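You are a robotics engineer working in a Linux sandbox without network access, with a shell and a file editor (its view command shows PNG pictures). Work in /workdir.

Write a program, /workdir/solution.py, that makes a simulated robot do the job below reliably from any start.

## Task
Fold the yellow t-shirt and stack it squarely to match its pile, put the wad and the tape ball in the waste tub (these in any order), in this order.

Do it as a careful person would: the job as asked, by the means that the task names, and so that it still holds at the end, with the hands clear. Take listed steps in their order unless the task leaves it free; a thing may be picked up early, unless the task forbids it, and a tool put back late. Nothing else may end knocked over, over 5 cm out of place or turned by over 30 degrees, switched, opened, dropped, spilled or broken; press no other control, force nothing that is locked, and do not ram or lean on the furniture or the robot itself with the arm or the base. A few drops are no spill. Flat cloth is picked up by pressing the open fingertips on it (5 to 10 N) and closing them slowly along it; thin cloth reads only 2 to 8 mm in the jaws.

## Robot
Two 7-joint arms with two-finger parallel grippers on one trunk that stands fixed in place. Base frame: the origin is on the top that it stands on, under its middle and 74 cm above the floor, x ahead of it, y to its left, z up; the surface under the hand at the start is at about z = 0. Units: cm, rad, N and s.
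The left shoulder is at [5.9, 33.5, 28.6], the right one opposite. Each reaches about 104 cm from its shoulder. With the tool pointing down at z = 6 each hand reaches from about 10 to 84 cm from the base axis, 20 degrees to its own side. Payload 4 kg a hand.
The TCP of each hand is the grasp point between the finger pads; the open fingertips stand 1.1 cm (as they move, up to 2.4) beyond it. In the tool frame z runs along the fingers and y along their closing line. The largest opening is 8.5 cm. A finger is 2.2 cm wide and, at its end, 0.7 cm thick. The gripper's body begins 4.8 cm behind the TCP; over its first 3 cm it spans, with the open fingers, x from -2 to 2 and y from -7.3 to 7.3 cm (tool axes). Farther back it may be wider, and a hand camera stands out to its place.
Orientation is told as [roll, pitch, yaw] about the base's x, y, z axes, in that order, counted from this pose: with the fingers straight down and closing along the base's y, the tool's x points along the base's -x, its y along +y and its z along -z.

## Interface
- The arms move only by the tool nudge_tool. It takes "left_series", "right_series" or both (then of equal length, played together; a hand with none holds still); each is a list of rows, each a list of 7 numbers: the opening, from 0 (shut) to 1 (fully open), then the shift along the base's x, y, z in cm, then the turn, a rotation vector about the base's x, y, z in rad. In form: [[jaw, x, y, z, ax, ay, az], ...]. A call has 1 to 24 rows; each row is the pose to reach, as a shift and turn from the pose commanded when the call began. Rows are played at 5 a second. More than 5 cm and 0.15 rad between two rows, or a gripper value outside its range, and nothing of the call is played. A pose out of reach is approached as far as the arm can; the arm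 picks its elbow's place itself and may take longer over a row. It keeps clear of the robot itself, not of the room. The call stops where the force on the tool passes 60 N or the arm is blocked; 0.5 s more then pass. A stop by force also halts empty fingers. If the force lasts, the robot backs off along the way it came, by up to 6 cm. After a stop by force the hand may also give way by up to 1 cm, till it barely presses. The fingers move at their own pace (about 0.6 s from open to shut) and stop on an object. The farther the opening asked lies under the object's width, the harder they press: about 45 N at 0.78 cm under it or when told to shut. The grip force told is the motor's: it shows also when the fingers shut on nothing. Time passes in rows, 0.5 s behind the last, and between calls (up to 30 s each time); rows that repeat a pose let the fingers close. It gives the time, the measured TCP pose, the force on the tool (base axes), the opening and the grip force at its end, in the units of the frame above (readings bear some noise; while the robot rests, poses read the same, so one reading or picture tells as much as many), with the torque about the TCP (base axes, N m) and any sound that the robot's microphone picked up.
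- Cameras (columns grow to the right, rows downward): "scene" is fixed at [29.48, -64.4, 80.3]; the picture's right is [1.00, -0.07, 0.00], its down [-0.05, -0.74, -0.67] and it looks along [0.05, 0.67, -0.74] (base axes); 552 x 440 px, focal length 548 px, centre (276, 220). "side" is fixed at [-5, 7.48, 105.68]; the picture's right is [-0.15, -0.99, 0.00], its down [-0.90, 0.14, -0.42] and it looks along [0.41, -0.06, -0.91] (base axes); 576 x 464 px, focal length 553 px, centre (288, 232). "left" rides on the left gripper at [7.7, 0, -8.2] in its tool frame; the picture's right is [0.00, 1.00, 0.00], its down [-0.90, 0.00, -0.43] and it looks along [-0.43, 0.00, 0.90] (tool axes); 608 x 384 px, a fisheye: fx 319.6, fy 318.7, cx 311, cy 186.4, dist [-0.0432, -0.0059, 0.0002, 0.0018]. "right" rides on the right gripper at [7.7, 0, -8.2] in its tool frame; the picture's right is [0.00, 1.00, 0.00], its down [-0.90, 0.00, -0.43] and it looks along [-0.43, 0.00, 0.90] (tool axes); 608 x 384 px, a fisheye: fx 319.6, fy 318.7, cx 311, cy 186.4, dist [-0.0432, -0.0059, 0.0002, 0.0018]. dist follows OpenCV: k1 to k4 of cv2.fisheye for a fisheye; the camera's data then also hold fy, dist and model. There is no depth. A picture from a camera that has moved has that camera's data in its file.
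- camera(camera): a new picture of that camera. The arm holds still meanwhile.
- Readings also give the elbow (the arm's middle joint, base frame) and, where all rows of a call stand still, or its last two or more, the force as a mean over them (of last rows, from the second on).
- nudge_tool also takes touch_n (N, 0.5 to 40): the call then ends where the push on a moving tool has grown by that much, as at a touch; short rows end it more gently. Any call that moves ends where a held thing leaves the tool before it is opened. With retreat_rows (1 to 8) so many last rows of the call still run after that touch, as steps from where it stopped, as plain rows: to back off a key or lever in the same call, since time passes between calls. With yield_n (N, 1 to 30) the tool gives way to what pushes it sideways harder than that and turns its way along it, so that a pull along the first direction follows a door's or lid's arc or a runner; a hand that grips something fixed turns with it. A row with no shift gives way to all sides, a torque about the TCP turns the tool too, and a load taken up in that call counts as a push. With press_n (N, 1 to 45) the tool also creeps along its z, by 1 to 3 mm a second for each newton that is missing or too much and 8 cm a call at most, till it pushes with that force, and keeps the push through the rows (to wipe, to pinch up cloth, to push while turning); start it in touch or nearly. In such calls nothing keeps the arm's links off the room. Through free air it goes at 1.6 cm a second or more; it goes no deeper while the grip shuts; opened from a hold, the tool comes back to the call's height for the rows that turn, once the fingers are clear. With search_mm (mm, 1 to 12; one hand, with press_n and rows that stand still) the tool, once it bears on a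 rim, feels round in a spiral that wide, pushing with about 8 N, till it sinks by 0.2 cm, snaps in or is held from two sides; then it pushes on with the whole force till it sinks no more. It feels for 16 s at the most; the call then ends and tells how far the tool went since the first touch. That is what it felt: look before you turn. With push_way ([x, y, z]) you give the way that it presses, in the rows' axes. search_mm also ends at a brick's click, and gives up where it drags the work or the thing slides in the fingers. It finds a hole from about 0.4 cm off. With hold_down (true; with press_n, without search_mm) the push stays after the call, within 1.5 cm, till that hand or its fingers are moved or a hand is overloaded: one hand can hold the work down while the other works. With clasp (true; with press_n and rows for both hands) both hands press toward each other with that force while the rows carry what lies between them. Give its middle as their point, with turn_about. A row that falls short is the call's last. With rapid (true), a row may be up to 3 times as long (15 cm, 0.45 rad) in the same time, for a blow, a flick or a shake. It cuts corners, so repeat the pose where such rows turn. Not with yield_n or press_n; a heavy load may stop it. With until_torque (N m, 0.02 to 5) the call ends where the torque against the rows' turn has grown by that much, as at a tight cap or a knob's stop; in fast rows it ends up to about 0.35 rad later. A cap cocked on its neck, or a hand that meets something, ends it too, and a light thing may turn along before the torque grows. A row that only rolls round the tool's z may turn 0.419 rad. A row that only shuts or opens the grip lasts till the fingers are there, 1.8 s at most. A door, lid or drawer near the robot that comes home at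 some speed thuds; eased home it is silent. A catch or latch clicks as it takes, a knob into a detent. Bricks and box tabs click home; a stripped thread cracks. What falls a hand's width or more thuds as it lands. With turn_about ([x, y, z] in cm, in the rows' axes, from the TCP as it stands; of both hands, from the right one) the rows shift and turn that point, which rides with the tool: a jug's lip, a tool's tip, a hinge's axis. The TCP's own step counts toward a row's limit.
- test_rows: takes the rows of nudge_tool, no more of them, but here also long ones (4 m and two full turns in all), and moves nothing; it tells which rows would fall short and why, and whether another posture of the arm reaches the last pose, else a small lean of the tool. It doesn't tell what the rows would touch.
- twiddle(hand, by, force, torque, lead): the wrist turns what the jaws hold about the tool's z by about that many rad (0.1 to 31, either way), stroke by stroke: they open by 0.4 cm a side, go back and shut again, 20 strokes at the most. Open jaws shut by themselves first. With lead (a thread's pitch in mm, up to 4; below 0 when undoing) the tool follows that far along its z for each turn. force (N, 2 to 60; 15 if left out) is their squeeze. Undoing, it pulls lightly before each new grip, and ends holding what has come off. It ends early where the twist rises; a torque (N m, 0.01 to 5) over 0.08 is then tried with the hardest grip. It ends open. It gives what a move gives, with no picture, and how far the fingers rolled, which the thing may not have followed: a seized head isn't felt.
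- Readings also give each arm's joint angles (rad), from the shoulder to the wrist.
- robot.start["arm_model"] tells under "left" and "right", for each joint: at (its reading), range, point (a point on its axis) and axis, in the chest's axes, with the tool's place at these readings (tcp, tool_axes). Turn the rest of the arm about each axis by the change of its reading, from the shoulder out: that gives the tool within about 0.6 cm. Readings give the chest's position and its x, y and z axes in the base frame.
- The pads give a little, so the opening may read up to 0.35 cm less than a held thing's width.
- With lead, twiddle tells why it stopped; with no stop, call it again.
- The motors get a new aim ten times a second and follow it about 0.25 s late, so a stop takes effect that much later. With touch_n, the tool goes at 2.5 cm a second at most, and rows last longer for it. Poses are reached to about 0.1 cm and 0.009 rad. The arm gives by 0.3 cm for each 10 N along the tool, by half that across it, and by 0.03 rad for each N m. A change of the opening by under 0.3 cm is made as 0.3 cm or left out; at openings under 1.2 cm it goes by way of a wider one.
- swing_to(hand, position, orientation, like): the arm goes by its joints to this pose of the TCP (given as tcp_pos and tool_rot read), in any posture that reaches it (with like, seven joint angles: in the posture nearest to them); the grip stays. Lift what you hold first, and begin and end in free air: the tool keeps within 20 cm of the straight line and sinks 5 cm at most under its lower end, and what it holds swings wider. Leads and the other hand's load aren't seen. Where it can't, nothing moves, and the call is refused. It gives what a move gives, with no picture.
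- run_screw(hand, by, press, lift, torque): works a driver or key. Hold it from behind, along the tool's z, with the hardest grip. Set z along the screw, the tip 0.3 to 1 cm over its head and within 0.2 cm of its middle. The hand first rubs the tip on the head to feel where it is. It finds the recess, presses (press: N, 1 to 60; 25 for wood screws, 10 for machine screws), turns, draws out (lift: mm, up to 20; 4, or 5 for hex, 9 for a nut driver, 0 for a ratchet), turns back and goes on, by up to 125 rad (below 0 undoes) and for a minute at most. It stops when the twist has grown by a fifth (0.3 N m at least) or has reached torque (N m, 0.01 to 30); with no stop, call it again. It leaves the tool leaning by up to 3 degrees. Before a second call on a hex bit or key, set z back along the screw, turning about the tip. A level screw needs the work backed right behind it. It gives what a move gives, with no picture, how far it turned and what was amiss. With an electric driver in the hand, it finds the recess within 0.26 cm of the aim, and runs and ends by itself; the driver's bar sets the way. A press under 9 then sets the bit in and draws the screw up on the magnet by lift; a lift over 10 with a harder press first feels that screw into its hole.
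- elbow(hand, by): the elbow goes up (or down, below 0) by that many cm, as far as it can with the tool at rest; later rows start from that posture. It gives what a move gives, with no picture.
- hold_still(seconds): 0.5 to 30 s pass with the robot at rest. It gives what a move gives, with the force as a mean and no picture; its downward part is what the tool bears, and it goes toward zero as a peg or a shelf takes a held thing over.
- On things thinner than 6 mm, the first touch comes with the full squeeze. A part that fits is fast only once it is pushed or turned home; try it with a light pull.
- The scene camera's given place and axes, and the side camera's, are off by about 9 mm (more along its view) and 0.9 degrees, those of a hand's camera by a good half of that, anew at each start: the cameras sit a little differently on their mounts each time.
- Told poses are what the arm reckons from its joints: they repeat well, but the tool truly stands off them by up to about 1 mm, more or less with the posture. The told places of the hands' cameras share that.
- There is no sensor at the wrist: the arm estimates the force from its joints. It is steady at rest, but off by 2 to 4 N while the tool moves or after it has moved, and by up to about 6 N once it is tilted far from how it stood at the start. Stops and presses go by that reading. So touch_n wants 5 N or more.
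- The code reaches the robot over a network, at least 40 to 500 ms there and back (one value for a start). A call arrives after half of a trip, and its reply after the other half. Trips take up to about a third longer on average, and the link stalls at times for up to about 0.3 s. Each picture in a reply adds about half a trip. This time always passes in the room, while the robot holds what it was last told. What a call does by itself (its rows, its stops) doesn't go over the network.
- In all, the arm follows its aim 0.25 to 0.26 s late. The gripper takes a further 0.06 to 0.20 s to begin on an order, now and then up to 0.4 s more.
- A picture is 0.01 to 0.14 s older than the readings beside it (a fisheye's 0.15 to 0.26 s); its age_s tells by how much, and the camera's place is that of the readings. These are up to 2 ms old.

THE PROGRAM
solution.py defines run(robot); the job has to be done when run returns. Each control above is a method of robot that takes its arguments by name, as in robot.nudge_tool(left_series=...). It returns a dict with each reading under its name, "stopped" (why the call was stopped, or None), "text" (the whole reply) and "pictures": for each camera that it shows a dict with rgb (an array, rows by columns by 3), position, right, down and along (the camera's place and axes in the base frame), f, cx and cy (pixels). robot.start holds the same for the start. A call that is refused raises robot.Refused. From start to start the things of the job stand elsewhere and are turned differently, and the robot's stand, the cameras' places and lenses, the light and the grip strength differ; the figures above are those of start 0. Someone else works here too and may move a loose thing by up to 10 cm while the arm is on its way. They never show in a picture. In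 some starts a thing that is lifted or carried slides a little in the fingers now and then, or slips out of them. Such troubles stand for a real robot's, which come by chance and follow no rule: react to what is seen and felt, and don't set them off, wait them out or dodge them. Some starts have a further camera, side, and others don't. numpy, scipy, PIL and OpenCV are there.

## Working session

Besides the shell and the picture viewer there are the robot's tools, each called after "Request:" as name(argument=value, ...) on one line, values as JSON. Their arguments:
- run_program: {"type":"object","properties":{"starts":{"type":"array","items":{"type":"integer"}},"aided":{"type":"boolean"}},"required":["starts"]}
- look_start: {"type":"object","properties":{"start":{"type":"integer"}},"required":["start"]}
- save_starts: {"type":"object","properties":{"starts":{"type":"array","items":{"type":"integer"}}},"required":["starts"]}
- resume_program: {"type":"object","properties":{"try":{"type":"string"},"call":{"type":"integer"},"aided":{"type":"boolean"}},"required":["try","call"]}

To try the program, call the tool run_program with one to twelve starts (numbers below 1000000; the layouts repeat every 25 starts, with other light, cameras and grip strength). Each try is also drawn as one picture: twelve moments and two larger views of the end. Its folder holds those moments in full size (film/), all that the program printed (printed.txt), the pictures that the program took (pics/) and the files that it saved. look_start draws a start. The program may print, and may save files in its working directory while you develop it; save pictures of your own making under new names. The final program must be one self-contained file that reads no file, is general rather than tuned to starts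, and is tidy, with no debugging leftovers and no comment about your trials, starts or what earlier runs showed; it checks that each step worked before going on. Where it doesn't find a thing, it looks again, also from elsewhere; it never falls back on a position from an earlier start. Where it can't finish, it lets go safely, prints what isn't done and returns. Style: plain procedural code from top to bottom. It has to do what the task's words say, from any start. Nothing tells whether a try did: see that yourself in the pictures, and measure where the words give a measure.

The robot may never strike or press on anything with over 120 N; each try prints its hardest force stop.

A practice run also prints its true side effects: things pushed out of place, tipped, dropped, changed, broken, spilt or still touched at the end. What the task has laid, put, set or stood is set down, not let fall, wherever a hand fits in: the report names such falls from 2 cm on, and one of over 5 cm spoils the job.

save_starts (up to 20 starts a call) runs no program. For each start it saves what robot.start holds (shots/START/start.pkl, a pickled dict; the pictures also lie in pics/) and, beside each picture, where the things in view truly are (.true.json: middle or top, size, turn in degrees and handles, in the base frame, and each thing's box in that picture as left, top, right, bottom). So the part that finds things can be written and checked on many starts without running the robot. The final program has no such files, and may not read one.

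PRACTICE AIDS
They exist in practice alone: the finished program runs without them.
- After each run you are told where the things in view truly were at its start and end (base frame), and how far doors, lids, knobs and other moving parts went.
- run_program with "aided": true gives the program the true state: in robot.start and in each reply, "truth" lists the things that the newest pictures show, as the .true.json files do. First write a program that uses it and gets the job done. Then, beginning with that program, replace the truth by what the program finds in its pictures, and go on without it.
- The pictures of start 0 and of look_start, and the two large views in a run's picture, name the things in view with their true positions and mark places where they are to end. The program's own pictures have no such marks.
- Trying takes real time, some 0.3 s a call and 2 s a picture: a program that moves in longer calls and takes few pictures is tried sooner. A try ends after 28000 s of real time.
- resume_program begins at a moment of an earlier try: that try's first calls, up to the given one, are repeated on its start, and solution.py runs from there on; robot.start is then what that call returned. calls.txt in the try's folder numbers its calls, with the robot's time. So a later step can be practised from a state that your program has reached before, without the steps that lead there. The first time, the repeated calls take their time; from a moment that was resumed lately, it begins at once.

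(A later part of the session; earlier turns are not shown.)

```bash
cd /workdir && cat p1.py && cat wrapdev.py mk.py sm.sh ed.py
```

```text
"""Fold the yellow t-shirt, stack it on its pile, then put the wad and the tape ball in the tub.

The shirt is lifted by its cuffs, laid out, lifted again by its hem and laid face down. Its
sides are folded in and its hem is folded up. The packet is then turned over onto the pile and
drawn square. Everything is found in the pictures of the hand cameras. Lengths are in cm.

A hand's pose is [x, y, z, yaw, lean_x, lean_y, jaw]: the place of its fingertips, its turn about
the vertical, the angle by which the fingers point away from straight down, and their opening.
A frame is [x, y, heading]; a point of the shirt is (from the collar down, to the left).
"""
import itertools

import cv2
import numpy as np
from scipy import ndimage
from scipy.optimize import least_squares
from scipy.spatial.distance import cdist
from scipy.spatial.transform import Rotation

HANDS = ("left", "right")
OTHER = {"left": "right", "right": "left"}
SIDE = {"left": 1, "right": -1}
QUARTER = np.pi / 2
UP = np.array([0.0, 0.0, 1.0])
FINGERS_DOWN = np.diag([-1.0, 1.0, -1.0])
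UPPER_ARM, FOREARM, HAND, FINGERTIP = 42.1, 31.4, 33.4, 2.4
CAMERA = np.array([7.7, 0.0, -10.6])

# Balls [x, y, z, radius] that enclose the hand (tool axes, from the fingertips) and the mast.
HAND_BALLS = np.array([[0, 0, -2, 1.5], [0, 4.5, -8, 2.4], [0, -4.5, -8, 2.4], [7.7, 0, -12, 3],
                       [-4.5, 0, -15, 2.5], [0, 0, -14, 4.5], [0, 0, -20, 4.8], [0, 0, -27, 4.8]])
MAST_BALLS = np.vstack([[0, 0, 5, 5], np.linspace([0.5, 0, 10, 3], [-16, 0, 74, 3], 12)])

# Pictures are flattened onto this grid of the bench top.
PER_CM = 6
CORNER = np.array([-20.0, -70.0])
GRID = CORNER + np.dstack(np.meshgrid(np.arange(110 * PER_CM), np.arange(160 * PER_CM))) / PER_CM

# The things of the job.
SHIRT_LENGTH, SHIRT_WIDTH, CUFF_SPAN = 43.5, 31.5, 46.0
SLEEVE_LEVEL, PATCH_LEVEL = 10.0, 17.4
TUB_SIZE, TUB_HEIGHT = np.array([14.4, 11.4]), 6.0
PILE_HEIGHT, PARCEL_HEIGHT = 4.2, 9.0
LITTER = ("wad", "tape ball")
LITTER_RADIUS = 2.2

state = {}


# ---------------------------------------------------------------------------- geometry

def unit(angle):
    return np.array([np.cos(angle), np.sin(angle)])


def heading(vector):
    return np.arctan2(vector[1], vector[0])


def wrap(angle):
    return (angle + np.pi) % (2 * np.pi) - np.pi


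def norm(vectors):
    return np.linalg.norm(vectors, axis=-1)


def rotation(vector):
    return cv2.Rodrigues(np.array(vector, float))[0]


def rotation_vector(matrix):
    return Rotation.from_matrix(matrix).as_rotvec()


def frame_axes(frame):
    return np.array([unit(frame[2]), unit(frame[2] + QUARTER)])


def on_bench(frame, points):
    return frame[:2] + np.asarray(points, float) @ frame_axes(frame)


def in_frame(frame, points):
    return (np.asarray(points) - frame[:2]) @ frame_axes(frame).T


def moved(frame, along):
    return np.r_[on_bench(frame, [along, 0]), frame[2]]


def between(left, right):
    return np.r_[(left + right) / 2, wrap(heading(left - right) - QUARTER)]


def frames_between(one, two):
    """Five frames from one to the other; the turn leads through straight ahead, never backward."""
    return np.linspace([*one[:2], wrap(one[2])], [*two[:2], wrap(two[2])], 5)


def at_height(points, z):
    return np.concatenate([points, np.full((*np.shape(points)[:-1], 1), float(z))], -1)


def rectangle(points, about):
    """Frame and size of the smallest rectangle round the points, headed nearest to `about`."""
    centre, size, angle = cv2.minAreaRect(np.float32(points))
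    quarters = round(wrap(about - np.radians(angle)) / QUARTER)
    turn = about + wrap(np.radians(angle) + quarters * QUARTER - about)
    return np.array([*centre, turn]), np.array(size[::-1] if quarters % 2 else size)


def box(frame, size):
    return on_bench(frame, np.array([[1, 1], [-1, 1], [-1, -1], [1, -1]]) * size / 2)


def cheapest(choices):
    return min(choices, key=lambda choice: choice[0])


def require(condition, trouble):
    if not condition:
        raise RuntimeError(trouble)


# ---------------------------------------------------------------------------- arm model

def pose(xy=np.nan, z=np.nan, yaw=np.nan, lean=np.nan, jaw=np.nan):
    """A pose to go to; what is left out stays as it is."""
    return np.array([*np.broadcast_to(xy, 2), z, yaw, *np.broadcast_to(lean, 2), jaw], float)


def tool_axes(q):
    """Columns: toward the hand's camera, along the closing line, along the fingers."""
    return rotation([q[5], -q[4], 0]) @ rotation(q[3] * UP) @ FINGERS_DOWN


def shoulder(hand):
    return state["shoulder"][hand]


def easy_yaw(hand, xy, yaw=None):
    """The middle of the wrist's range at a place, or the turn equal to yaw that is nearest to it."""
    middle = heading(xy - shoulder(hand)[:2]) + SIDE[hand] * np.pi
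    return middle if yaw is None else middle + wrap(yaw - middle)


def elbow_and_wrist(hand, q, axes):
    """Where they are in a pose, with the elbow up."""
    wrist = q[:3] - HAND * axes[:, 2]
    span = norm(wrist - shoulder(hand))
    out = (wrist - shoulder(hand)) / span
    above = (UP - out[2] * out) / max(norm(out[:2]), 1e-6)
    cosine = min((span ** 2 + UPPER_ARM ** 2 - FOREARM ** 2) / (2 * span * UPPER_ARM), 1)
    return shoulder(hand) + UPPER_ARM * (cosine * out + np.sqrt(1 - cosine ** 2) * above), wrist


def upright_joints(hand, q):
    """The joint angles that give a pose with the elbow up."""
    axes = tool_axes(q)
    elbow, wrist = elbow_and_wrist(hand, q, axes)
    azimuth = heading(wrist - shoulder(hand))
    upper, fore = (np.arctan2(link[:2] @ unit(azimuth), link[2])
                   for link in (elbow - shoulder(hand), wrist - elbow))
    forearm = Rotation.from_euler("ZY", [azimuth, fore]).as_matrix()
    twist, bend, roll = Rotation.from_matrix(forearm.T @ axes).as_euler("ZYZ")
    side, rough = SIDE[hand], SIDE[hand] * (easy_yaw(hand, wrist[:2]) - q[3])
    return np.array([-side * azimuth, upper, 0, wrap(fore - upper), side * twist, bend,
                     np.clip(rough + wrap(np.pi + side * roll - rough), -3, 3)])


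def chain(hand, joints):
    """Points and directions of the joints' axes, the TCP and the tool's axes at given angles."""
    model = state["robot"].start["arm_model"][hand]
    turn, shift, points, directions = np.eye(3), state["chest"], [], []
    for point, axis, change in zip(model["point"], model["axis"], joints - np.array(model["at"])):
        points.append(shift + turn @ point)
        directions.append(turn @ axis)
        turn = turn @ rotation(change * np.array(axis))
        shift = points[-1] - turn @ point
    return (np.array(points), np.array(directions), shift + turn @ model["tcp"],
            turn @ np.transpose(model["tool_axes"]))


def follow(hand, joints, q):
    """The joint angles that the arm comes to by its least motion to a nearby pose."""
    axes, free = tool_axes(q), True
    low, high = np.transpose(state["robot"].start["arm_model"][hand]["range"])
    for share in (0.5, 1, 1, 1):
        points, directions, tcp, now = chain(hand, joints)
        jacobian = np.hstack([np.cross(directions, tcp - points) / 100, directions]).T * free
        error = np.r_[(q[:3] - FINGERTIP * axes[:, 2] - tcp) / 100, rotation_vector(axes @ now.T)]
        joints = np.clip(joints + share * np.linalg.pinv(jacobian, 0.005) @ error, low, high)
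        free = (joints > low) & (joints < high)
    return joints


def arm_balls(hand, q, elbow=None):
    """Balls round the hand (8), the forearm (5), the upper arm (5) and the arm's post (4)."""
    axes = tool_axes(q)
    upright, wrist = elbow_and_wrist(hand, q, axes)
    joints = np.array([wrist, upright if elbow is None else elbow, shoulder(hand),
                       shoulder(hand) * [1, 1, 0]])
    stations = np.r_[0:2:0.2, 2, 2.3, 2.6, 2.9]
    links = np.maximum(1 - abs(stations[:, None] - np.arange(4)), 0) @ joints
    return np.vstack([np.c_[q[:3] + HAND_BALLS[:, :3] @ axes.T, HAND_BALLS[:, 3]],
                      at_height(links, 5.2)])


def overlap(balls, others):
    """How deep each ball comes into the nearest of the others."""
    return (balls[:, 3:] + others[:, 3] - cdist(balls[:, :3], others[:, :3])).max(1)


def beyond(balls, limits="walls"):
    """How far each ball reaches past the limits, which are lines [normal x, normal y, distance]."""
    return (balls[:, :2] @ state[limits][:, :2].T - state[limits][:, 2]).max(1) + balls[:, 3]


def strain(poses, hands, clearance=2.5):
    """By how much the poses pass the joints' ranges or come too near the robot and the room."""
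    balls = {hand: arm_balls(hand, poses[hand]) for hand in HANDS}
    excess = []
    for hand in hands:
        q, own = poses[hand], balls[hand]
        wrist, elbow = own[8, :3], own[13, :3]
        span = norm(wrist - shoulder(hand))
        forearm = (wrist - elbow) @ tool_axes(q)
        bend = np.arctan2(norm(forearm[:2]), forearm[2])
        rough = q[3] - easy_yaw(hand, wrist[:2])
        roll = rough + wrap(heading(forearm) - rough)
        sunk = own[1:8, 3] + 1.5 - own[1:8, 2]
        excess += [[26 - span, span - 71, 30 * (bend - 1.93), 20 * (0.3 - bend),
                    15 * (abs(roll) - 2.98), 16 - norm((wrist - shoulder(hand))[:2])],
                   overlap(own[:17], np.vstack([balls[OTHER[hand]], MAST_BALLS])) + clearance,
                   overlap(own[:8], own[15:]) + 2, beyond(own) + 1.5, beyond(own[13:14]) + 4.5,
                   sunk, 4 * np.minimum(beyond(own[1:8], "parcels") + 1.5, sunk + PARCEL_HEIGHT)]
    return np.maximum(np.concatenate(excess), 0)


def ease(wanted, start=None, others=None, clearance=2.5):
    """Lean and turn the hands as little as makes their poses reachable; also gives the cost."""
    hands = list(wanted)

    def changed(x):
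        return {h: wanted[h] + np.r_[0, 0, 0, d, 0] for h, d in zip(hands, x.reshape(-1, 3))}

    def residuals(x):
        poses = changed(x)
        # Near the bench it matters most that the two fingertips keep their heights.
        tilts = [np.interp(wanted[h][2], [2, 14], [12, 2])
                 * (tool_axes(poses[h])[2, 1] - tool_axes(wanted[h])[2, 1]) for h in hands]
        return np.r_[x * np.tile([3.5, 2.5, 2.5], len(hands)), tilts,
                     strain({**(others or state["pose"]), **poses}, hands, clearance)]

    def solved(guess):
        x = np.ravel(guess)
        fit = least_squares(lambda change: residuals(x + change), 0 * x, x_scale=0.2, ftol=1e-3, max_nfev=25)
        return changed(x + fit.x), fit.cost

    fits = [solved([np.zeros(3) if start is None else start[hand] for hand in hands])]
    if start is None and fits[0][1] > 1.5:
        fits += [solved([sign * guess] * len(hands)) for guess in np.diag([1, 0.5, 0.5]) for sign in (1, -1)]
    return min(fits, key=lambda fit: fit[1])


def effort(ways, every=1, clearance=2.5):
    """How awkward it is for the hands to take the poses of their ways, one after the other."""
    total, eased_by = 0, None
    for poses in list(zip(*ways.values()))[::every]:
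        wanted = dict(zip(ways, poses))
        eased, cost = ease(wanted, eased_by, clearance=clearance)
        total, eased_by = total + cost, {hand: (eased[hand] - wanted[hand])[3:6] for hand in ways}
    return total


def joined(stations, period=np.pi):
    """Each hand's way through the stations, turned by as many periods as suits its wrist."""
    ways = {hand: np.array([poses[hand] for poses in stations]) for hand in stations[0]}
    for hand, way in ways.items():
        way[:, 3] = np.unwrap(way[:, 3])
        lacking = [easy_yaw(hand, q[:2]) - q[3] for q in way]
        way[:, 3] += period * round((max(lacking) + min(lacking)) / 2 / period)
    return ways


def abreast(frame, along, spacing, z, lean=0.0):
    """Shut hands on either side of the frame's axis; a spacing below 0 swaps their sides."""
    poses = {}
    for hand in HANDS:
        inward = frame[2] - np.sign(SIDE[hand] * spacing) * QUARTER
        place = on_bench(frame, [along, SIDE[hand] * spacing / 2])
        poses[hand] = pose(place, z, inward, lean * unit(inward), 0)
    return poses


# ---------------------------------------------------------------------------- moving

def read(hand, name):
    return np.array(state["reading"][f"{hand}_{name}"], float)


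def pose_of(hand, joints, tcp, axes, jaw):
    """The pose with this TCP and these axes; the joint angles tell its whole turns."""
    fingers = axes[:, 2]
    lean = unit(heading(fingers)) * np.arccos(min(-fingers[2], 1))
    yaw = heading(-(rotation([-lean[1], lean[0], 0]) @ axes)[:, 0])
    roll = joints[6] + joints[4] * np.cos(joints[5])
    rough = easy_yaw(hand, (tcp - HAND * fingers)[:2]) - SIDE[hand] * roll
    return np.r_[tcp + FINGERTIP * fingers, rough + wrap(yaw - rough), lean, jaw]


def measured_pose(hand, jaw):
    axes = Rotation.from_euler("xyz", read(hand, "tool_rot")).as_matrix() @ FINGERS_DOWN
    return pose_of(hand, read(hand, "joint angles"), read(hand, "tcp_pos"), axes, jaw)


def swing(hand, q):
    """Turn the arm's joints evenly to a pose with the elbow up; tells whether it got there."""
    if norm((q - state["pose"][hand])[:6]) < 0.2 and abs(read(hand, "joint angles")[2]) < 0.3:
        return True
    robot, axes = state["robot"], tool_axes(q)
    try:
        state["reading"] = robot.swing_to(
            hand=hand, position=(q[:3] - FINGERTIP * axes[:, 2]).tolist(),
            orientation=Rotation.from_matrix(axes @ FINGERS_DOWN).as_euler("xyz").tolist(),
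            like=upright_joints(hand, q).tolist())
    except robot.Refused:
        return False
    state["pose"][hand] = measured_pose(hand, state["pose"][hand][6])
    return not state["reading"]["stopped"]


def safe_rows(hand, poses):
    """How many of the poses can be played before the elbow drifts too far, or toward a wall."""
    joints = read(hand, "joint angles")
    drift = max(abs(joints[2]) + 0.3, 0.9)
    for count, q in enumerate(poses):
        joints = follow(hand, joints, q)
        elbows = [chain(hand, joints)[0][3], elbow_and_wrist(hand, q, tool_axes(q))[0]]
        depth, least = beyond(at_height(elbows, 8.5))
        if depth > max(least + 1.5, 0) or (abs(joints[2]) > drift and q[2] > 8 and count):
            return count
    return len(poses)


def row(start, q):
    before, after = tool_axes(start), tool_axes(q)
    shift = q[:3] - start[:3] - FINGERTIP * (after - before)[:, 2]
    return np.r_[np.clip(q[6] / 8.5, 0, 1), shift, rotation_vector(after @ before.T)]


def play(steps, **options):
    """Send the poses in as few calls as may be; tells whether the last one was reached."""
    hands, start = list(steps[0]), dict(state["pose"])
    while steps:
        batch = steps[:1] + list(itertools.takewhile(
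            lambda step: all(norm((step[h] - start[h])[3:6]) < 2.5 for h in hands), steps[1:24]))
        for hand in hands:
            poses = [step[hand] for step in batch]
            aloft = state["pose"][hand][2] > 9
            if safe_rows(hand, poses) < (len(poses) if aloft else 1):
                state["reading"] = state["robot"].elbow(hand=hand, by=30)
                if aloft:
                    swing(hand, state["pose"][hand])
            batch = batch[:max(safe_rows(hand, poses), 1)]
        series = {f"{h}_series": [row(start[h], step[h]).tolist() for step in batch] for h in hands}
        state["reading"] = state["robot"].nudge_tool(**series, **options)
        start, steps = batch[-1], steps[len(batch):]
        reached = {hand: measured_pose(hand, start[hand][6]) for hand in hands}
        state["pose"].update(reached)
        if state["reading"]["stopped"] or any(norm((reached[h] - start[h])[:3]) > 1.5 for h in hands):
            state["wanted"].update(reached)
            return False
    return True


def move(ways, step=4.5, turn=0.13, **options):
    """Take the hands together through their lists of poses, by at most `step` cm a row."""
    hands = list(ways)
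    wanted = {hand: state["wanted"][hand] for hand in hands}
    steps = [{hand: state["pose"][hand] for hand in hands}]
    eased_by = {h: np.clip(steps[0][h] - wanted[h], -1.4, 1.4)[3:6] for h in hands}
    for goals in zip(*ways.values()):
        goal = {h: np.where(np.isnan(q), wanted[h], q) for h, q in zip(hands, goals)}
        change = {h: goal[h] - wanted[h] for h in hands}
        knots = max(max(norm(d[:3]) / step, norm(d[3:6]) / turn) for d in change.values()) / 1.9
        for share in np.linspace(0, 1, int(knots) + 2)[1:]:
            knot = {h: wanted[h] + share * change[h] for h in hands}
            eased, last = ease(knot, eased_by)[0], steps[-1]
            eased_by = {h: (eased[h] - knot[h])[3:6] for h in hands}
            jumps = [row(last[h], eased[h]) for h in hands]
            rows = max(max(norm(jump[1:4]) / step, norm(jump[4:]) / turn) for jump in jumps)
            steps += [{h: last[h] + part * (eased[h] - last[h]) for h in hands}
                      for part in np.linspace(0, 1, int(rows) + 2)[1:]]
        wanted = goal
    state["wanted"].update(wanted)
    return play(steps[1:], **options)


def resting_pose(hand, outward, roll=0):
    xy = shoulder(hand)[:2] + 38 * unit(SIDE[hand] * outward)
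    return pose(xy, 18, easy_yaw(hand, xy) - SIDE[hand] * roll, 0, state["pose"][hand][6])


def out_of_the_way(hand, place):
    """A resting pose in which the arm leaves a place free and the hand has room to turn."""
    choices = []
    for outward in np.radians(np.arange(-40, 71, 10)):
        q = resting_pose(hand, outward)
        balls = arm_balls(hand, q)[:15]
        needed = np.linspace(place, shoulder(OTHER[hand])[:2], 6)
        distance = min(norm(balls[:, :2] - place).min(), cdist(balls[:, :2], needed).min() + 12, 38)
        choices.append((5 * max(beyond(balls[:1])[0] + 11, 0) - distance + 2 * abs(outward), q))
    return cheapest(choices)[1]


def route_cost(route):
    """How long and how tight a route of swings, each a hand and its pose, is."""
    poses, cost = dict(state["pose"]), 0
    for hand, q in route:
        path = np.linspace(upright_joints(hand, poses[hand]), upright_joints(hand, q), 14)
        cost += 0.2 + 0.3 * np.ptp(path, 0).max()
        for joints in path[1:-1] if np.ptp(path, 0).max() > 0.05 else []:
            poses[hand] = pose_of(hand, joints, *chain(hand, joints)[2:], 0)
            cost += (strain(poses, [hand])[6:] ** 2).sum() + max(11 - poses[hand][2], 0) ** 2
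        poses[hand] = q
    return cost


def routes_to(goals):
    """Routes to the goals, the best first; the later ones lean the hands farther off the robot."""
    for clearance in (2.5, 6, 10):
        ends, routes = {**state["pose"], **ease(goals, clearance=clearance)[0]}, []
        for first, second in itertools.permutations(HANDS):
            apart = pose(12 * unit(heading(ends[second] - ends[first])), 4, 0, 0, 0)
            waits = [state["pose"][second], out_of_the_way(second, ends[first][:2]),
                     ease({second: ends[second] + apart}, others=ends)[0][second]]
            detours = [ends[first]] + [resting_pose(first, -0.4, upright_joints(first, poses[first])[6])
                                       for poses in (state["pose"], ends)]
            routes += [[(second, wait), (first, detour), (first, ends[first]), (second, ends[second])]
                       for wait, detour in itertools.product(waits, detours)]
        yield from sorted(routes, key=route_cost)[:4]


def travel(goals):
    """Bring the hands to their poses, above the things on the bench and clear of each other."""
    low = [hand for hand in HANDS if state["pose"][hand][2] < 13]
    if low:
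        move({hand: [pose(z=14)] for hand in low})
    require(any(all(swing(*leg) for leg in route) for route in routes_to(goals)),
            "a hand cannot get to its place")
    if any(state["pose"][hand][6] != q[6] for hand, q in goals.items()):
        play([{hand: np.r_[state["pose"][hand][:6], q[6]] for hand, q in goals.items()}])
    state["wanted"].update(goals)

import sys,os,time,pickle,traceback,builtins
import numpy as np,cv2
np.set_printoptions(suppress=True,precision=1,linewidth=250)
def go(M,robot,body=None,resume=None,limit=3):
    S=M.state;t0=time.time();N={'call':0 if resume is None else resume[1],'pic':0}
    def log(*a):
        with open('log.txt','a') as f: builtins.print(*a,file=f)
    def short(x):
        if isinstance(x,np.ndarray): return np.array2string(x,precision=2) if x.size<9 else f'<{x.shape}>'
        if isinstance(x,(tuple,list)): return '('+', '.join(map(short,x))+')' if len(x)<5 else f'<{len(x)}>'
        if isinstance(x,dict): return '{'+','.join(map(str,x))[:12]+'}'
        if isinstance(x,float): return f'{x:.2f}'
        return str(x)
    class R:
        start=robot.start;Refused=robot.Refused
        def __getattr__(s,name):
            def f(**k):
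                try: r=getattr(robot,name)(**k)
                except robot.Refused as e: log('   ! refused',name,str(e)[:200]);raise
                N['call']+=1
                if r.get('truth'): N['truth']=r['truth']
                if name!='camera':
                    log(f"    #{N['call']} {name[:5]} {len(k.get('left_series') or k.get('right_series') or [])} t={r['time_s']:.0f}",*[f"| {np.array(r[h+'_tcp_pos'])} F{np.array(r[h+'_contact_force']).round()} w{r[h+'_width']} e{np.array(r[h+'_elbow']).round()} j7 {r[h+'_joint angles'][6]:.1f}" for h in M.HANDS if h+'_series' in k or k.get('hand')==h])
                    for l in r['text'].split('\n'):
                        if not(l.startswith(('left_','right_','chest','time_s','hardest','stops so')) or 'joints allow' in l or not l.strip()): log('   !',l[:240])
                    if r['stopped']: log('   ! STOP',r['stopped'])
                return r
            return f
    def traced(name):
        g=getattr(M,name)
        def f(*a,**k):
            if name in SAVE: pickle.dump(({k:v for k,v in S.items() if k!='robot'},a,dict(robot.start,pictures=None) if resume is None else N['start']),open(f"st_{N['call']:03d}_{name}.pk",'wb'));log(f"> {name} at #{N['call']}")
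            r=g(*a,**k)
            log(f"{name}{short(a)[:60]} -> {short(r)} #{N['call']} wall={time.time()-t0:.0f}",*([[float(M.read(h,'width')) for h in a[0]]] if name in('pinch','scoop') else []))
            if name in('carry','pinch','scoop','fold_side','fold_hem_up','lies_flat','covers_pile') and (r is None or r is False or r is np.False_):
                N['fails']=N.get('fails',0)+(1 if name in('pinch','scoop','lies_flat') else 4)
                if N['fails']>=limit: raise KeyError('dev abort')
            return r
        setattr(M,name,f)
    SAVE=('spread_shirt','fold_side','fold_hem_up','turn_onto_pile','covers_pile','put_in_tub')
    for n in SAVE+('take_stock','best_place','find_hem','lies_flat','pinch','scoop','carry','see_pile','see_tub','see_litter','pick_up','lies_in_tub','shake_out','lay_by_hem')+tuple(getattr(M,'_T',())):
        if hasattr(M,n): traced(n)
    tv=M.make_view
    def make_view(hand,p):
        v=tv(hand,p);N['pic']+=1
        pickle.dump({**p,'rgb':cv2.imencode('.png',p['rgb'])[1],'hand':hand,'pose':dict(S['pose']),'mount':S['mount'],'truth':N.pop('truth',None),'read':{k:x for k,x in S['reading'].items() if k not in('pictures','truth','text','arm_model')}},open(f"v{N['call']:03d}{hand[0]}.pk",'wb'))
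        return v
    M.make_view=make_view
    sc=M.see_cloth
    def see_cloth(*a,**k):
        col,out=sc(*a,**k);c=M.centre(out);im=np.uint8(np.clip(col*190,0,255))
        cv2.polylines(im,[np.int32(np.round((M.box(*S['pile'])-M.CORNER)*M.PER_CM))],True,(255,0,0))
        im=cv2.getRectSubPix(im,(360,360),tuple(map(float,((c-M.CORNER)*M.PER_CM).round())))
        cv2.imwrite(f"c{N['call']:03d}.png",im.transpose(1,0,2)[::-1,::-1,::-1])
        f,s=M.rectangle(out,0);log(f"  cloth #{N['call']} rect {f[:2]} {np.degrees(f[2]):.0f} {s} area {M.area(out):.0f}")
        return col,out
    M.see_cloth=see_cloth
    r=R()
    try:
        if resume is None: (body or M.run)(r)
        else:
            import glob
            st,args,N['start']=pickle.load(open(sorted(glob.glob(f'/workdir/runs/{resume[0]}/st_{resume[1]:03d}_*.pk'))[0],'rb'))
            R.start=N['start'];S.update(st,robot=r,reading=robot.start);body(*args)
    except Exception: log(traceback.format_exc());builtins.print(traceback.format_exc()[-60:])
    log('END wall',round(time.time()-t0))
"""mk.py [python expression for go's further arguments]: writes a dev solution.py"""
import sys,time,shutil,os
import dv
os.makedirs('/workdir/ver',exist_ok=True);n='m'+time.strftime('%d%H%M%S');shutil.copy('/workdir/main.py',f'/workdir/ver/{n}.py')
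open('/workdir/solution.py','w').write(f'''import sys
sys.path[:0]=['/workdir','/workdir/ver']
import wrapdev, {n} as M
def run(robot):
    wrapdev.go(M,robot,{sys.argv[1] if len(sys.argv)>1 else ''})
''')
for d in runs/$1_start${2:-*}; do echo "== $d"; grep -v '^    #\|^>\|^find_hem\|^shake_out\|^lay_by\|^take_stock\|^see_tub\|^see_litter\|^put_in_tub\|^see_pile\|STOP\|changed by as much\|^carry.*True\|^pick_up.*True\|^lies_in_tub.*True\|^  File\|^    \|^Traceb\|^  cloth\|can: row 1$' $d/log.txt | sed 's/^\([a-z_]*\)(.* -> /\1 /; s/ wall=[0-9]*//; s/out of reach, approached as far as the arm can/OOR/; s/  */ /g' | cut -c1-120 | tr '\n' ';'; echo; done
import glob
def rep(a,b,n=1):
    hit=[f for f in sorted(glob.glob('/workdir/p[0-9].py')) if a in open(f).read()]
    assert len(hit)==1 or (n==0 and hit),(a,hit)
    for f in hit:
        s=open(f).read();assert n==0 or s.count(a)==n,(a,s.count(a));open(f,'w').write(s.replace(a,b))
def fn(src):
    """replace whole top-level functions by name"""
    import re
    for part in re.split(r'\n\n\n(?=def )',src.strip('\n')):
        name=re.match(r'def (\w+)',part)[1]
        for f in sorted(glob.glob('/workdir/p[0-9].py')):
            s=open(f).read();m=re.search(r'^def '+name+r'\(.*?(?=\n\n\n|\n*\Z)',s,re.S|re.M)
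            if m: open(f,'w').write(s[:m.start()]+part+s[m.end():]);last=(f,part);break
        else:
            s=open(last[0]).read();open(last[0],'w').write(s.replace(last[1],last[1]+'\n\n\n'+part));last=(last[0],part)
def rm(name):
    import re
    for f in sorted(glob.glob('/workdir/p[0-9].py')):
        s=open(f).read();m=re.search(r'\n\n\ndef '+name+r'\(.*?(?=\n\n\n|\n*\Z)',s,re.S)
        if m: open(f,'w').write(s[:m.start()]+s[m.end():]);return
    assert 0,name
```

```bash
cd /workdir && cat p2.py p3.py; cat dv.py rv.py cm2.py; ls runs | tail -20; nproc
```

```text
# ---------------------------------------------------------------------------- seeing

def past_fingers(right, down, jaw):
    """Whether pixels, counted from a hand picture's centre, see past the gripper."""
    between = (abs(right) < 84 - 0.1 * down) & (jaw > 8)
    fingers = (down > 42 - 1.5 * (8.5 - jaw)) & (abs(right) < 115 + 0.9 * down) & ~between
    return (np.hypot(right, down) < 295) & (abs(down) < 180) & ~fingers


def make_view(hand, picture):
    """A picture with the bench's colour taken as white, and a mask of where the robot is not."""
    rgb = np.float32(picture["rgb"])
    view = {"hand": hand, "place": np.array(picture["position"], float), "lens": picture,
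            "axes": np.array([picture["right"], picture["down"], picture["along"]], float)}
    rows, columns = np.indices(rgb.shape[:2])
    right, down = columns - picture["cx"], rows - picture["cy"]
    angle = np.hypot(right, down) / picture["f"] + 1e-6
    rays = np.dstack([right, down, angle * picture["f"] / np.tan(angle + 0.05 * angle ** 3)])
    rays = rays / norm(rays)[..., None] @ view["axes"]
    clear = angle < 0.96
    for arm in HANDS:
        for ball in arm_balls(arm, state["pose"][arm], read(arm, "elbow"))[12 * (arm == hand):]:
            toward = ball[:3] - view["place"]
            clear &= rays @ toward < np.sqrt(max(toward @ toward - (ball[3] + 1) ** 2, 0))
    pale = rgb[clear & (rgb.min(2) > 0.7 * rgb.max(2))]
    white = np.median(pale[pale.sum(1) >= np.median(pale.sum(1))], 0)
    colour = rgb / white
    gripper = ~past_fingers(right, down, state["pose"][hand][6])
    gripper &= (colour.max(2) < 0.55) & (np.ptp(colour, 2) < 0.1)
    return {**view, "colour": colour, "clear": np.uint8(clear & ~grow(gripper, 0.5))}


def take_view(hand):
    return make_view(hand, state["robot"].camera(camera=hand)["pictures"][hand])


def camera_pose(view, errors=None):
    """The camera's place and axes, with the error of its mount taken out."""
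    error = (errors or state["mount"])[view["hand"]]
    return view["place"] + error[:3] @ view["axes"], rotation(error[3:]).T @ view["axes"]


def project(view, points):
    place, axes = camera_pose(view)
    lens, local = view["lens"], (points - place) @ axes.T
    off_axis = np.maximum(norm(local[..., :2]), 1e-9)
    angle = np.arctan2(off_axis, local[..., 2])
    scale = angle * np.polyval([*lens["dist"][::-1], 1], angle ** 2) / off_axis
    pixels = local[..., :2] * scale[..., None] * [lens["f"], lens["fy"]] + [lens["cx"], lens["cy"]]
    return np.float32(pixels - 0.5)


def flatten(view, z):
    """The view on the bench's grid at height z, and where it shows that grid."""
    pixels = project(view, at_height(GRID, z))
    return (cv2.remap(view["colour"], pixels, None, cv2.INTER_LINEAR, borderMode=cv2.BORDER_REPLICATE),
            cv2.remap(view["clear"], pixels, None, cv2.INTER_NEAREST) > 0)


def calibrate(views):
    """The errors of the cameras' mounts that make the rays to common features meet."""
    sift = cv2.SIFT_create(1500, contrastThreshold=0.012, enable_precise_upscale=True)
    features = []
    for view in views:
        colour, seen = flatten(view, 4)
        grey = np.uint8(np.clip(180 * colour.mean(2), 0, 255))
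        keys, marks = sift.detectAndCompute(grey, np.uint8(shrink(seen, 1.6)))
        if len(keys) > 1:
            points = at_height(CORNER + np.array([key.pt for key in keys]) / PER_CM, 4)
            place, axes = camera_pose(view)
            rays = (points - place) @ axes.T
            features.append((view, points, rays / norm(rays)[:, None], marks))
    pairs = []
    for one, two in itertools.combinations(features, 2):
        matches = [(best.queryIdx, best.trainIdx)
                   for best, second in cv2.BFMatcher().knnMatch(one[3], two[3], k=2)
                   if best.distance < 0.7 * second.distance
                   and norm(one[1][best.queryIdx] - two[1][best.trainIdx]) < 5]
        if matches and norm(one[0]["place"] - two[0]["place"]) > 4:
            first, second = np.transpose(matches)
            pairs.append((one[0], one[2][first], two[0], two[2][second]))

    def errors(x):
        return dict(zip(HANDS, x.reshape(2, 6) * [0.3, 0.3, 0.4, 0.006, 0.006, 0.006]))

    def residuals(x, tolerance):
        misses = [x]
        for view_a, rays_a, view_b, rays_b in pairs:
            (from_a, axes_a), (from_b, axes_b) = (camera_pose(v, errors(x)) for v in (view_a, view_b))
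            a, b = rays_a @ axes_a, rays_b @ axes_b
            across_a, across_b = np.cross(from_b - from_a, a), np.cross(from_b - from_a, b)
            miss = (across_a * b).sum(1) / np.hypot(norm(across_a), norm(across_b)) / tolerance
            misses.append(np.sign(miss) * np.sqrt(2 * np.log1p(miss ** 2)))
        return np.concatenate(misses)

    x = np.zeros(12)
    for tolerance in (0.01, 0.003, 0.0015):
        x = least_squares(residuals, x, args=(tolerance,)).x
    state["mount"] = errors(x)


def disc(radius):
    return cv2.getStructuringElement(cv2.MORPH_ELLIPSE, (2 * round(radius * PER_CM) + 1,) * 2)


def grow(mask, radius):
    return cv2.dilate(np.uint8(mask), disc(radius)) > 0


def shrink(mask, radius):
    return cv2.erode(np.uint8(mask), disc(radius)) > 0


def filled(outline):
    cells = np.int32(np.round((outline - CORNER) * PER_CM))
    return cv2.fillPoly(np.zeros(GRID.shape[:2], np.uint8), [cells], 1) > 0


def sample(layer, points):
    cells = np.moveaxis((points - CORNER)[..., ::-1] * PER_CM, -1, 0)
    return ndimage.map_coordinates(np.float32(layer), cells, order=1, mode="nearest")


def area(outline):
    return cv2.contourArea(np.float32(outline))


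def centre(outline):
    moments = cv2.moments(np.float32(outline))
    return np.array([moments["m10"], moments["m01"]]) / moments["m00"]


def outlines(mask, least):
    """Anticlockwise outlines of the mask's parts that are over `least` cm2, largest first."""
    found = cv2.findContours(np.uint8(mask), cv2.RETR_EXTERNAL, cv2.CHAIN_APPROX_NONE)[0]
    found = [CORNER + cells[::-1, 0] / PER_CM for cells in found]
    return sorted((outline for outline in found if area(outline) > least), key=area, reverse=True)


def is_yellow(colour):
    red, green, blue = np.moveaxis(colour, -1, 0)
    return grow(shrink((blue < 0.6 * green) & (green > 0.68 * red) & (green < red), 0.2), 0.2)


def is_brown(colour):
    red, green, blue = np.moveaxis(colour, -1, 0)
    return (blue < 0.55 * red) & (green < 0.7 * red) & (red > 0.2)


def is_grey(colour):
    return colour.min(-1) > 0.8 * colour.max(-1)


def is_bench(colour):
    return is_grey(colour) & (colour.mean(-1) > 0.5)


def blue_patches(colour, outline):
    """Outlines of the blue part of the print, which is on the front of a shirt."""
    return outlines(filled(outline) & (colour[..., 2] > 1.25 * colour[..., 0]), 12)


def square_corners(outline, leg):
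    """The outline's right-angled corners with straight legs: (flaw, place, way along each leg)."""
    closed = np.vstack([outline, outline[:1]])
    along = np.r_[0, np.cumsum(norm(np.diff(closed, axis=0)))]
    points = np.column_stack([np.interp(np.arange(0, along[-1], 0.1), along, c) for c in closed.T])
    points = ndimage.gaussian_filter1d(points, 1.5, axis=0, mode="wrap")
    ahead, behind = (np.roll(points, shift, 0) - points for shift in (-20, 20))
    angle = (heading(behind.T) - heading(ahead.T)) % (2 * np.pi)
    sharpest = angle == ndimage.minimum_filter1d(angle, 30, mode="wrap")
    corners = []
    for i in np.flatnonzero(sharpest & (angle < 2.4)):
        legs = [points.take(i + sign * np.arange(3 + leg, 10 * leg, dtype=int), 0, mode="wrap")
                for sign in (1, -1)]
        fits = [np.linalg.svd(part - part.mean(0), full_matrices=False) for part in legs]
        ways = np.array([fit.Vh[0] * np.sign(fit.Vh[0] @ (part[-1] - part[0]))
                         for fit, part in zip(fits, legs)])
        if abs(ways[0] @ ways[1]) < 0.6:
            back = np.linalg.solve(ways.T * [1, -1], legs[0].mean(0) - legs[1].mean(0))[0]
            place = legs[0].mean(0) - back * ways[0]
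            crooked = sum(fit.S[1] / fit.S[0] for fit in fits)
            blunt = norm(points - place).min() / leg
            corners.append((abs(ways[0] @ ways[1]) + 2 * crooked + blunt, place, ways))
    return corners


def blur(layer, width):
    return cv2.GaussianBlur(np.float32(layer), (0, 0), width * PER_CM)


def merged(views, heights, measure):
    """Per cell, the views' median of a measure's least value over the heights; nan where unseen."""
    layers = []
    for view in views:
        flats = [flatten(view, z) for z in heights]
        layers.append(np.min([np.where(seen, measure(colour), np.nan) for colour, seen in flats], 0))
    return np.ma.median(np.ma.masked_invalid(layers), 0).filled(np.nan)


# ---------------------------------------------------------------------------- looking

def hidden_share(q, points):
    """The share of the points that the camera of a hand in this pose would not show."""
    x, y, z = ((at_height(points, 1) - q[:3]) @ tool_axes(q) - CAMERA).T
    down, along = -0.9 * x - 0.43 * z, -0.43 * x + 0.9 * z
    scale = 315 * np.arctan2(np.hypot(y, down), along) / np.hypot(y, down)
    return 1 - past_fingers(y * scale, down * scale, q[6]).mean()


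def look_at(points, height, attempt=0, hands=HANDS, jaw=8.5):
    """A view of the points from above; every further attempt looks from somewhere else."""
    middle = (points.min(0) + points.max(0)) / 2
    over, height = middle + 4 * min(attempt, 2) * unit(2.4 * attempt), height + 4 * attempt
    choices = []
    for hand in hands:
        rest = {OTHER[hand]: out_of_the_way(OTHER[hand], middle)}
        for turn, back in itertools.product(np.linspace(-2.4, 2.4, 7), (0, 0.22)):
            yaw = easy_yaw(hand, over) + turn
            q = pose(over + back * height * unit(yaw), height, yaw, -(0.2 + back) * unit(yaw), jaw)
            q[:3] -= tool_axes(q) @ CAMERA
            eased, cost = ease({hand: q}, others=rest)
            slant = norm((q[:3] + tool_axes(eased[hand]) @ CAMERA)[:2] - over) / height
            cost += 20 * hidden_share(eased[hand], points) + 8 * slant ** 2 + 0.2 * abs(turn)
            cost += 0.1 * max(25 - cdist(arm_balls(OTHER[hand], rest[OTHER[hand]])[:15, :2], points).min(), 0)
            choices.append((cost, hand, {**eased, **rest}))
    _, hand, goals = cheapest(choices)
    travel(goals)
    return take_view(hand)


def ring(middle, radius):
    return middle + radius * unit(np.linspace(0, 2 * np.pi, 16, endpoint=False)).T


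def fit_tub(views, about):
    """The frame of the dark grey box of the tub's size that is headed about so, or None."""
    dark = merged(views, (0, TUB_HEIGHT), lambda colour: 1 - colour.max(2))
    tinted = merged(views, (3,), lambda colour: blur(np.ptp(colour, 2) / (colour.max(2) + 0.05), 0.3))
    likely = (blur((dark > 0.3) & (tinted < 0.25), 4) > 0.45) & (norm(GRID) > 20)
    places = GRID[::2, ::2][likely[::2, ::2], None]
    dark = blur(np.nan_to_num(dark, nan=0.5), 0.15)
    inside, outside = (np.concatenate(np.linspace(corners, np.roll(corners, 1, 0), 14)[1:-1])
                       for corners in (box(np.zeros(3), TUB_SIZE + more) for more in (-0.9, 0.9)))
    fits = [(-0.09, None)]
    for turned in (about + np.linspace(-0.6, 0.6, 31))[:, None] * UP if len(places) else []:
        steps = sample(dark, on_bench(turned, inside) + places) - sample(dark, on_bench(turned, outside) + places)
        # The side that is in the wall's shadow counts little.
        contrast = np.sort(np.minimum(steps, 0.3).reshape(len(places), -1, 4).mean(1)) @ [0.1, 0.3, 0.3, 0.3]
        fits.append((-contrast.max(), turned + np.r_[places[contrast.argmax(), 0], 0]))
    return cheapest(fits)[1]


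def fit_litter(name, views, allowed):
    """The place of the white creased wad or of the brown ball within the allowed cells, or None."""
    score = 0
    for view in views:
        colour, seen = flatten(view, 1.8)
        if name == "wad":
            grey = blur(colour.mean(2), 0.15)
            plain = ~grow(shrink(~is_bench(colour), 0.5), 1.7)
            sign = np.minimum(abs(grey - blur(grey, 0.5)) / 0.03, 1) * plain
        else:
            sign = is_brown(colour)
        spot = blur(sign, 1.2) - 1.5 * blur(sign, 4)
        score = score + spot * ((spot > 0.08) & shrink(seen, 2) & allowed)
    if score.max() < 0.15:
        return None
    peak = GRID[np.unravel_index(score.argmax(), score.shape)]
    return GRID[(norm(GRID - peak) < 4) & (score > 0.4 * score.max())].mean(0)


def inside_walls(margin):
    return (GRID @ state["walls"][:, :2].T < state["walls"][:, 2] - margin).all(2)


def fit_parcels(views):
    """Heading and distance of the row of parcels: the line along which colour sets in most sharply."""
    cells, rises = GRID[merged(views, (0,), is_grey) < 0.5], []
    for angle in np.radians(np.arange(-70, 70, 0.5)):
        counts, distances = np.histogram(cells @ unit(angle), 280, (30, 100))
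        rise = ndimage.gaussian_filter1d(np.float32(counts), 3, order=1)
        rises.append((rise.max(), angle, distances[rise.argmax()]))
    return max(rises)[1:]


def map_room(views, ahead, depth):
    """Set the arms' limits, and how far each cell is from the nearest thing beside the shirt."""
    forward, left, tub, heap = unit(ahead), unit(ahead + QUARTER), state["tub"], state["shirt"]
    state["parcels"] = np.array([[*forward, depth]])
    state["walls"] = np.array([[*left, tub[:2] @ left + TUB_SIZE[1] / 2 + 3], [*forward, depth + 11],
                               [*-left, max(49, 36 - centre(heap) @ left)]])
    bare = shrink(grow((merged(views, (0,), is_bench) >= 0.5) | grow(filled(heap), 3), 0.6), 0.6)
    feet = norm(GRID[:, :, None] - [shoulder("left")[:2], shoulder("right")[:2], [0, 0]]).min(2)
    bare = (bare | (feet < 9)) & (feet > 5.5) & inside_walls([0, 11, 0])
    parts = ndimage.label(shrink(grow(bare, 2.8), 4) & inside_walls([2, 12, 2]) & (feet > 12))[0]
    state["bench"] = (parts == np.bincount(parts[parts > 0]).argmax()) & ~filled(box(tub, TUB_SIZE + 2))
    for name in LITTER:
        state[name] = fit_litter(name, views, state["bench"])
        if state[name] is not None:
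            bare &= norm(GRID - state[name]) > LITTER_RADIUS
    inward, outward = (ndimage.distance_transform_edt(mask) for mask in (bare, ~bare))
    state["room"] = (inward - outward) / PER_CM


def take_stock(views):
    """Find the tub, the pile and the crumpled shirt in the views; tells whether all are there."""
    calibrate(views)
    ahead, depth = fit_parcels(views)
    tub = fit_tub(views, ahead)
    yellow = outlines(shrink(grow(merged(views, (2,), is_yellow) >= 0.5, 0.8), 0.8), 150)[:2]
    if tub is None or len(yellow) < 2:
        return False
    heap, pile = sorted(yellow, key=lambda outline: area(outline) / rectangle(outline, 0)[1].prod())
    state.update(tub=tub, shirt=heap, pile=rectangle(pile, ahead))
    state["size"] = np.sort(state["pile"][1])[::-1]
    map_room(views, ahead, depth)
    return True


def survey():
    """Look over the bench with both hands, from more places if something is missing."""
    views = [make_view(hand, state["robot"].start["pictures"][hand]) for hand in HANDS]
    start = dict(state["pose"])
    middle = (start["left"][1] + start["right"][1]) / 2
    for ahead, aside, turn in ((42, 15, 1.5), (43, 19, 0), (32, 25, -0.5), (52, 15, 0.5), (27, 14, 0)):
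        goals = {}
        for hand, q in start.items():
            xy = np.array([ahead, middle + SIDE[hand] * aside])
            yaw = easy_yaw(hand, xy) + turn * np.sign(q[3] - easy_yaw(hand, q[:2]))
            goals[hand] = pose(xy, 40, yaw, -0.25 * unit(yaw), 8.5)
        travel(goals)
        views += [take_view(hand) for hand in HANDS]
        if len(views) > 4 and take_stock(views):
            return
    require(False, "the shirt, its pile or the tub is not to be seen")


def see_cloth(expected, z, without=None):
    """Colours and outline of the yellow cloth near where it is expected, seen whole from above."""
    for attempt in range(5):
        reach = norm(expected - centre(expected)).max()
        margin = centre(expected) + (1 + 3 / reach) * (expected - centre(expected))
        colour, seen = flatten(look_at(margin, np.clip(30 + reach, 42, 56), attempt), z)
        cloth = shrink(grow(is_yellow(colour), 0.4), 0.4)
        found = outlines(cloth if without is None else cloth & ~grow(filled(without), 1.5), 100)
        if found:
            expected = min(found, key=lambda outline: norm(centre(outline) - centre(margin)))
            if sample(shrink(seen, 0.5), expected).mean() > 0.995 - 0.02 * attempt:
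                return colour, expected
    return require(False, "the cloth is not to be seen")


def see_shirt(z=0.3):
    colour, state["shirt"] = see_cloth(state["shirt"], z, without=box(*state["pile"]))
    return colour, state["shirt"]


def see_pile():
    """The pile's frame, headed for its collar (away from the print), and its size."""
    colour, outline = see_cloth(box(*state["pile"]), PILE_HEIGHT - 1)
    patches = blue_patches(colour, outline)
    require(patches, "the pile's print is not to be seen")
    state["pile"] = rectangle(outline, heading(centre(outline) - centre(patches[0])))
    return state["pile"]


def see_tub(jaw=8.5):
    """The tub's frame and the view that shows it."""
    for attempt in range(4):
        view = look_at(box(state["tub"], TUB_SIZE + 6), 36, attempt, ["left"], jaw)
        tub = fit_tub([view], state["tub"][2])
        if tub is not None and norm(tub[:2] - state["tub"][:2]) < 15:
            state["tub"] = tub
            return tub, view
    return require(False, "the tub is not to be seen")


def see_litter(name):
    """Look where the thing was last seen, then all over the bench."""
    places = [] if state[name] is None else [state[name]] * 2
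    places += list(on_bench(state["tub"], [[12, -12], [12, -38], [-10, -12], [0, -60]]))
    for attempt, place in enumerate(places):
        view = look_at(ring(place, 12), 38, min(attempt, 1))
        state[name] = fit_litter(name, [view], state["bench"] & (norm(GRID - place) < 25))
        if state[name] is not None:
            return state[name]
    return require(False, f"the {name} is not to be seen")
import pickle,glob,numpy as np,cv2,types,sys,time
from mont import mont
np.set_printoptions(suppress=True,precision=2,linewidth=200)
def build():
    src=''.join(open(f'/workdir/p{i}.py').read() for i in range(1,9) if glob.glob(f'/workdir/p{i}.py'))
    open('/workdir/main.py','w').write(src.rstrip()+'\n')
import os
if not os.environ.get("NOBUILD"): build()
import main as M
from main import *
def setup(read):
    state.update(reading=read,shoulder={'left':np.array([6,33,28.58]),'right':np.array([6,-33,28.58])},chest=np.array([0,0,28.58]))
    state.setdefault('mount',{h:np.zeros(6) for h in HANDS});state.setdefault('walls',np.array([[0,1,46.]]))
    state['pose']={h:measured_pose(h,8.5) for h in HANDS};state['wanted']=dict(state['pose'])
def old_view(f):
    c=pickle.load(open(f,'rb'));setup(c['read']);v=make_view('left' if '_left_' in f else 'right',c);v['truth']=c.get('truth');return v
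def show(im,box=None,s=1):
    if im.dtype==bool: im=np.uint8(im)*255
    elif im.dtype!=np.uint8: im=np.uint8(np.clip(im*190,0,255))
    if im.ndim==2: im=np.dstack([im]*3)
    if box is not None:
        a=np.int32((np.array(box).reshape(2,2).T-CORNER)*PER_CM);a=np.maximum(a,0);im=im[a[0,1]:a[1,1],a[0,0]:a[1,0]]
    im=np.ascontiguousarray(im.transpose(1,0,2)[::-1,::-1,::-1])
    return cv2.resize(im,None,fx=s,fy=s,interpolation=cv2.INTER_AREA if s<1 else cv2.INTER_CUBIC)
def draw(im,P,col=(1.3,0,0),closed=True,t=1):
    P=np.int32(np.round((np.atleast_2d(P)[:,:2]-CORNER)*PER_CM))
    if len(P)==1: cv2.circle(im,tuple(P[0].tolist()),2*t,col,-1)
    else: cv2.polylines(im,[P],closed,col,t)
def save(ims,cols,labels=None): cv2.imwrite('/workdir/v/a.png',mont(ims,cols,1,labels))
from dv import *
def load(f):
    c=pickle.load(open(f,'rb'));c['rgb']=cv2.imdecode(c['rgb'],1)
    state.update(reading=c['read'],pose=c['pose'],mount=c['mount'],chest=np.array([0,0,28.58]))
    state.setdefault('shoulder',{'left':np.array([6,33,28.58]),'right':np.array([6,-33,28.58])})
    v=make_view(c['hand'],c);v['truth']=c['truth'];return v
def st(run,name,k=0):
    s,a,start=pickle.load(open(sorted(glob.glob(f'runs/{run}/st_*_{name}.pk'))[k],'rb'));state.update(s);return a
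def cloth(run,n,z=.3,near=None,pile=False):
    v=load(glob.glob(f'runs/{run}/v{n:03d}?.pk')[0]);col,seen=flatten(v,z);m=shrink(grow(is_yellow(col),.4),.4)
    if not pile: m&=~grow(filled(box(*state['pile'])),1.5)
    o=outlines(m,100);return col,(o[0] if near is None else min(o,key=lambda o:norm(centre(o)-near))),v
def cs(run): return [int(f[-7:-4]) for f in sorted(glob.glob(f'runs/{run}/c[0-9]*.png'))]
def shirt_truth(v): return [t for t in v['truth'] or [] if t['name']=='yellow t-shirt']
def stm(run,name,k=0):
    s,a,start=pickle.load(open(sorted(glob.glob(f'runs/{run}/st_*_{name}.pk'))[k],'rb'));state.update(s)
    state['robot']=type('R',(),{'start':start});return a
"""strip, packet and end of each start, enlarged"""
import sys,glob,cv2,numpy as np,re
from mont import mont
ims=[];lab=[]
for run in sys.argv[1:]:
  for d in sorted(glob.glob(f'runs/{run}_*')):
    L=open(d+'/log.txt').read()
    for pat,w in ((r'> fold_hem_up at #(\d+)',290),(r'fold_hem_up.* -> \w+ #(\d+)',190),(r'covers_pile.* -> \w+ #(\d+)',190)):
        m=re.findall(pat,L);im=cv2.imread(f'{d}/c{int(m[-1]):03d}.png') if m and glob.glob(f'{d}/c{int(m[-1]):03d}.png') else np.zeros((360,360,3),np.uint8)
        ims.append(cv2.resize(cv2.getRectSubPix(im,(w,w),(180,180)),(300,300),interpolation=cv2.INTER_CUBIC));lab.append(d[5:].replace('start',''))
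n=len(ims)//3;c=min(n,6);out=[]
for k in range(0,n,c):
    idx=[3*i+j if i<n else None for j in range(3) for i in range(k,k+c)]
    out.append(mont([ims[i] if i is not None else ims[0]*0 for i in idx],c,1 if n<=6 else .8,[lab[i] if i is not None else '' for i in idx]))
cv2.imwrite('v/a.png',np.vstack(out))
024_start16
024_start8
025_start12
025_start13
025_start16
025_start18
025_start2
025_start8
026_start33
026_start37
026_start38
026_start43
026_start5
026_start9
027_start10
027_start33
027_start37
027_start43
027_start5
027_start7
2
```

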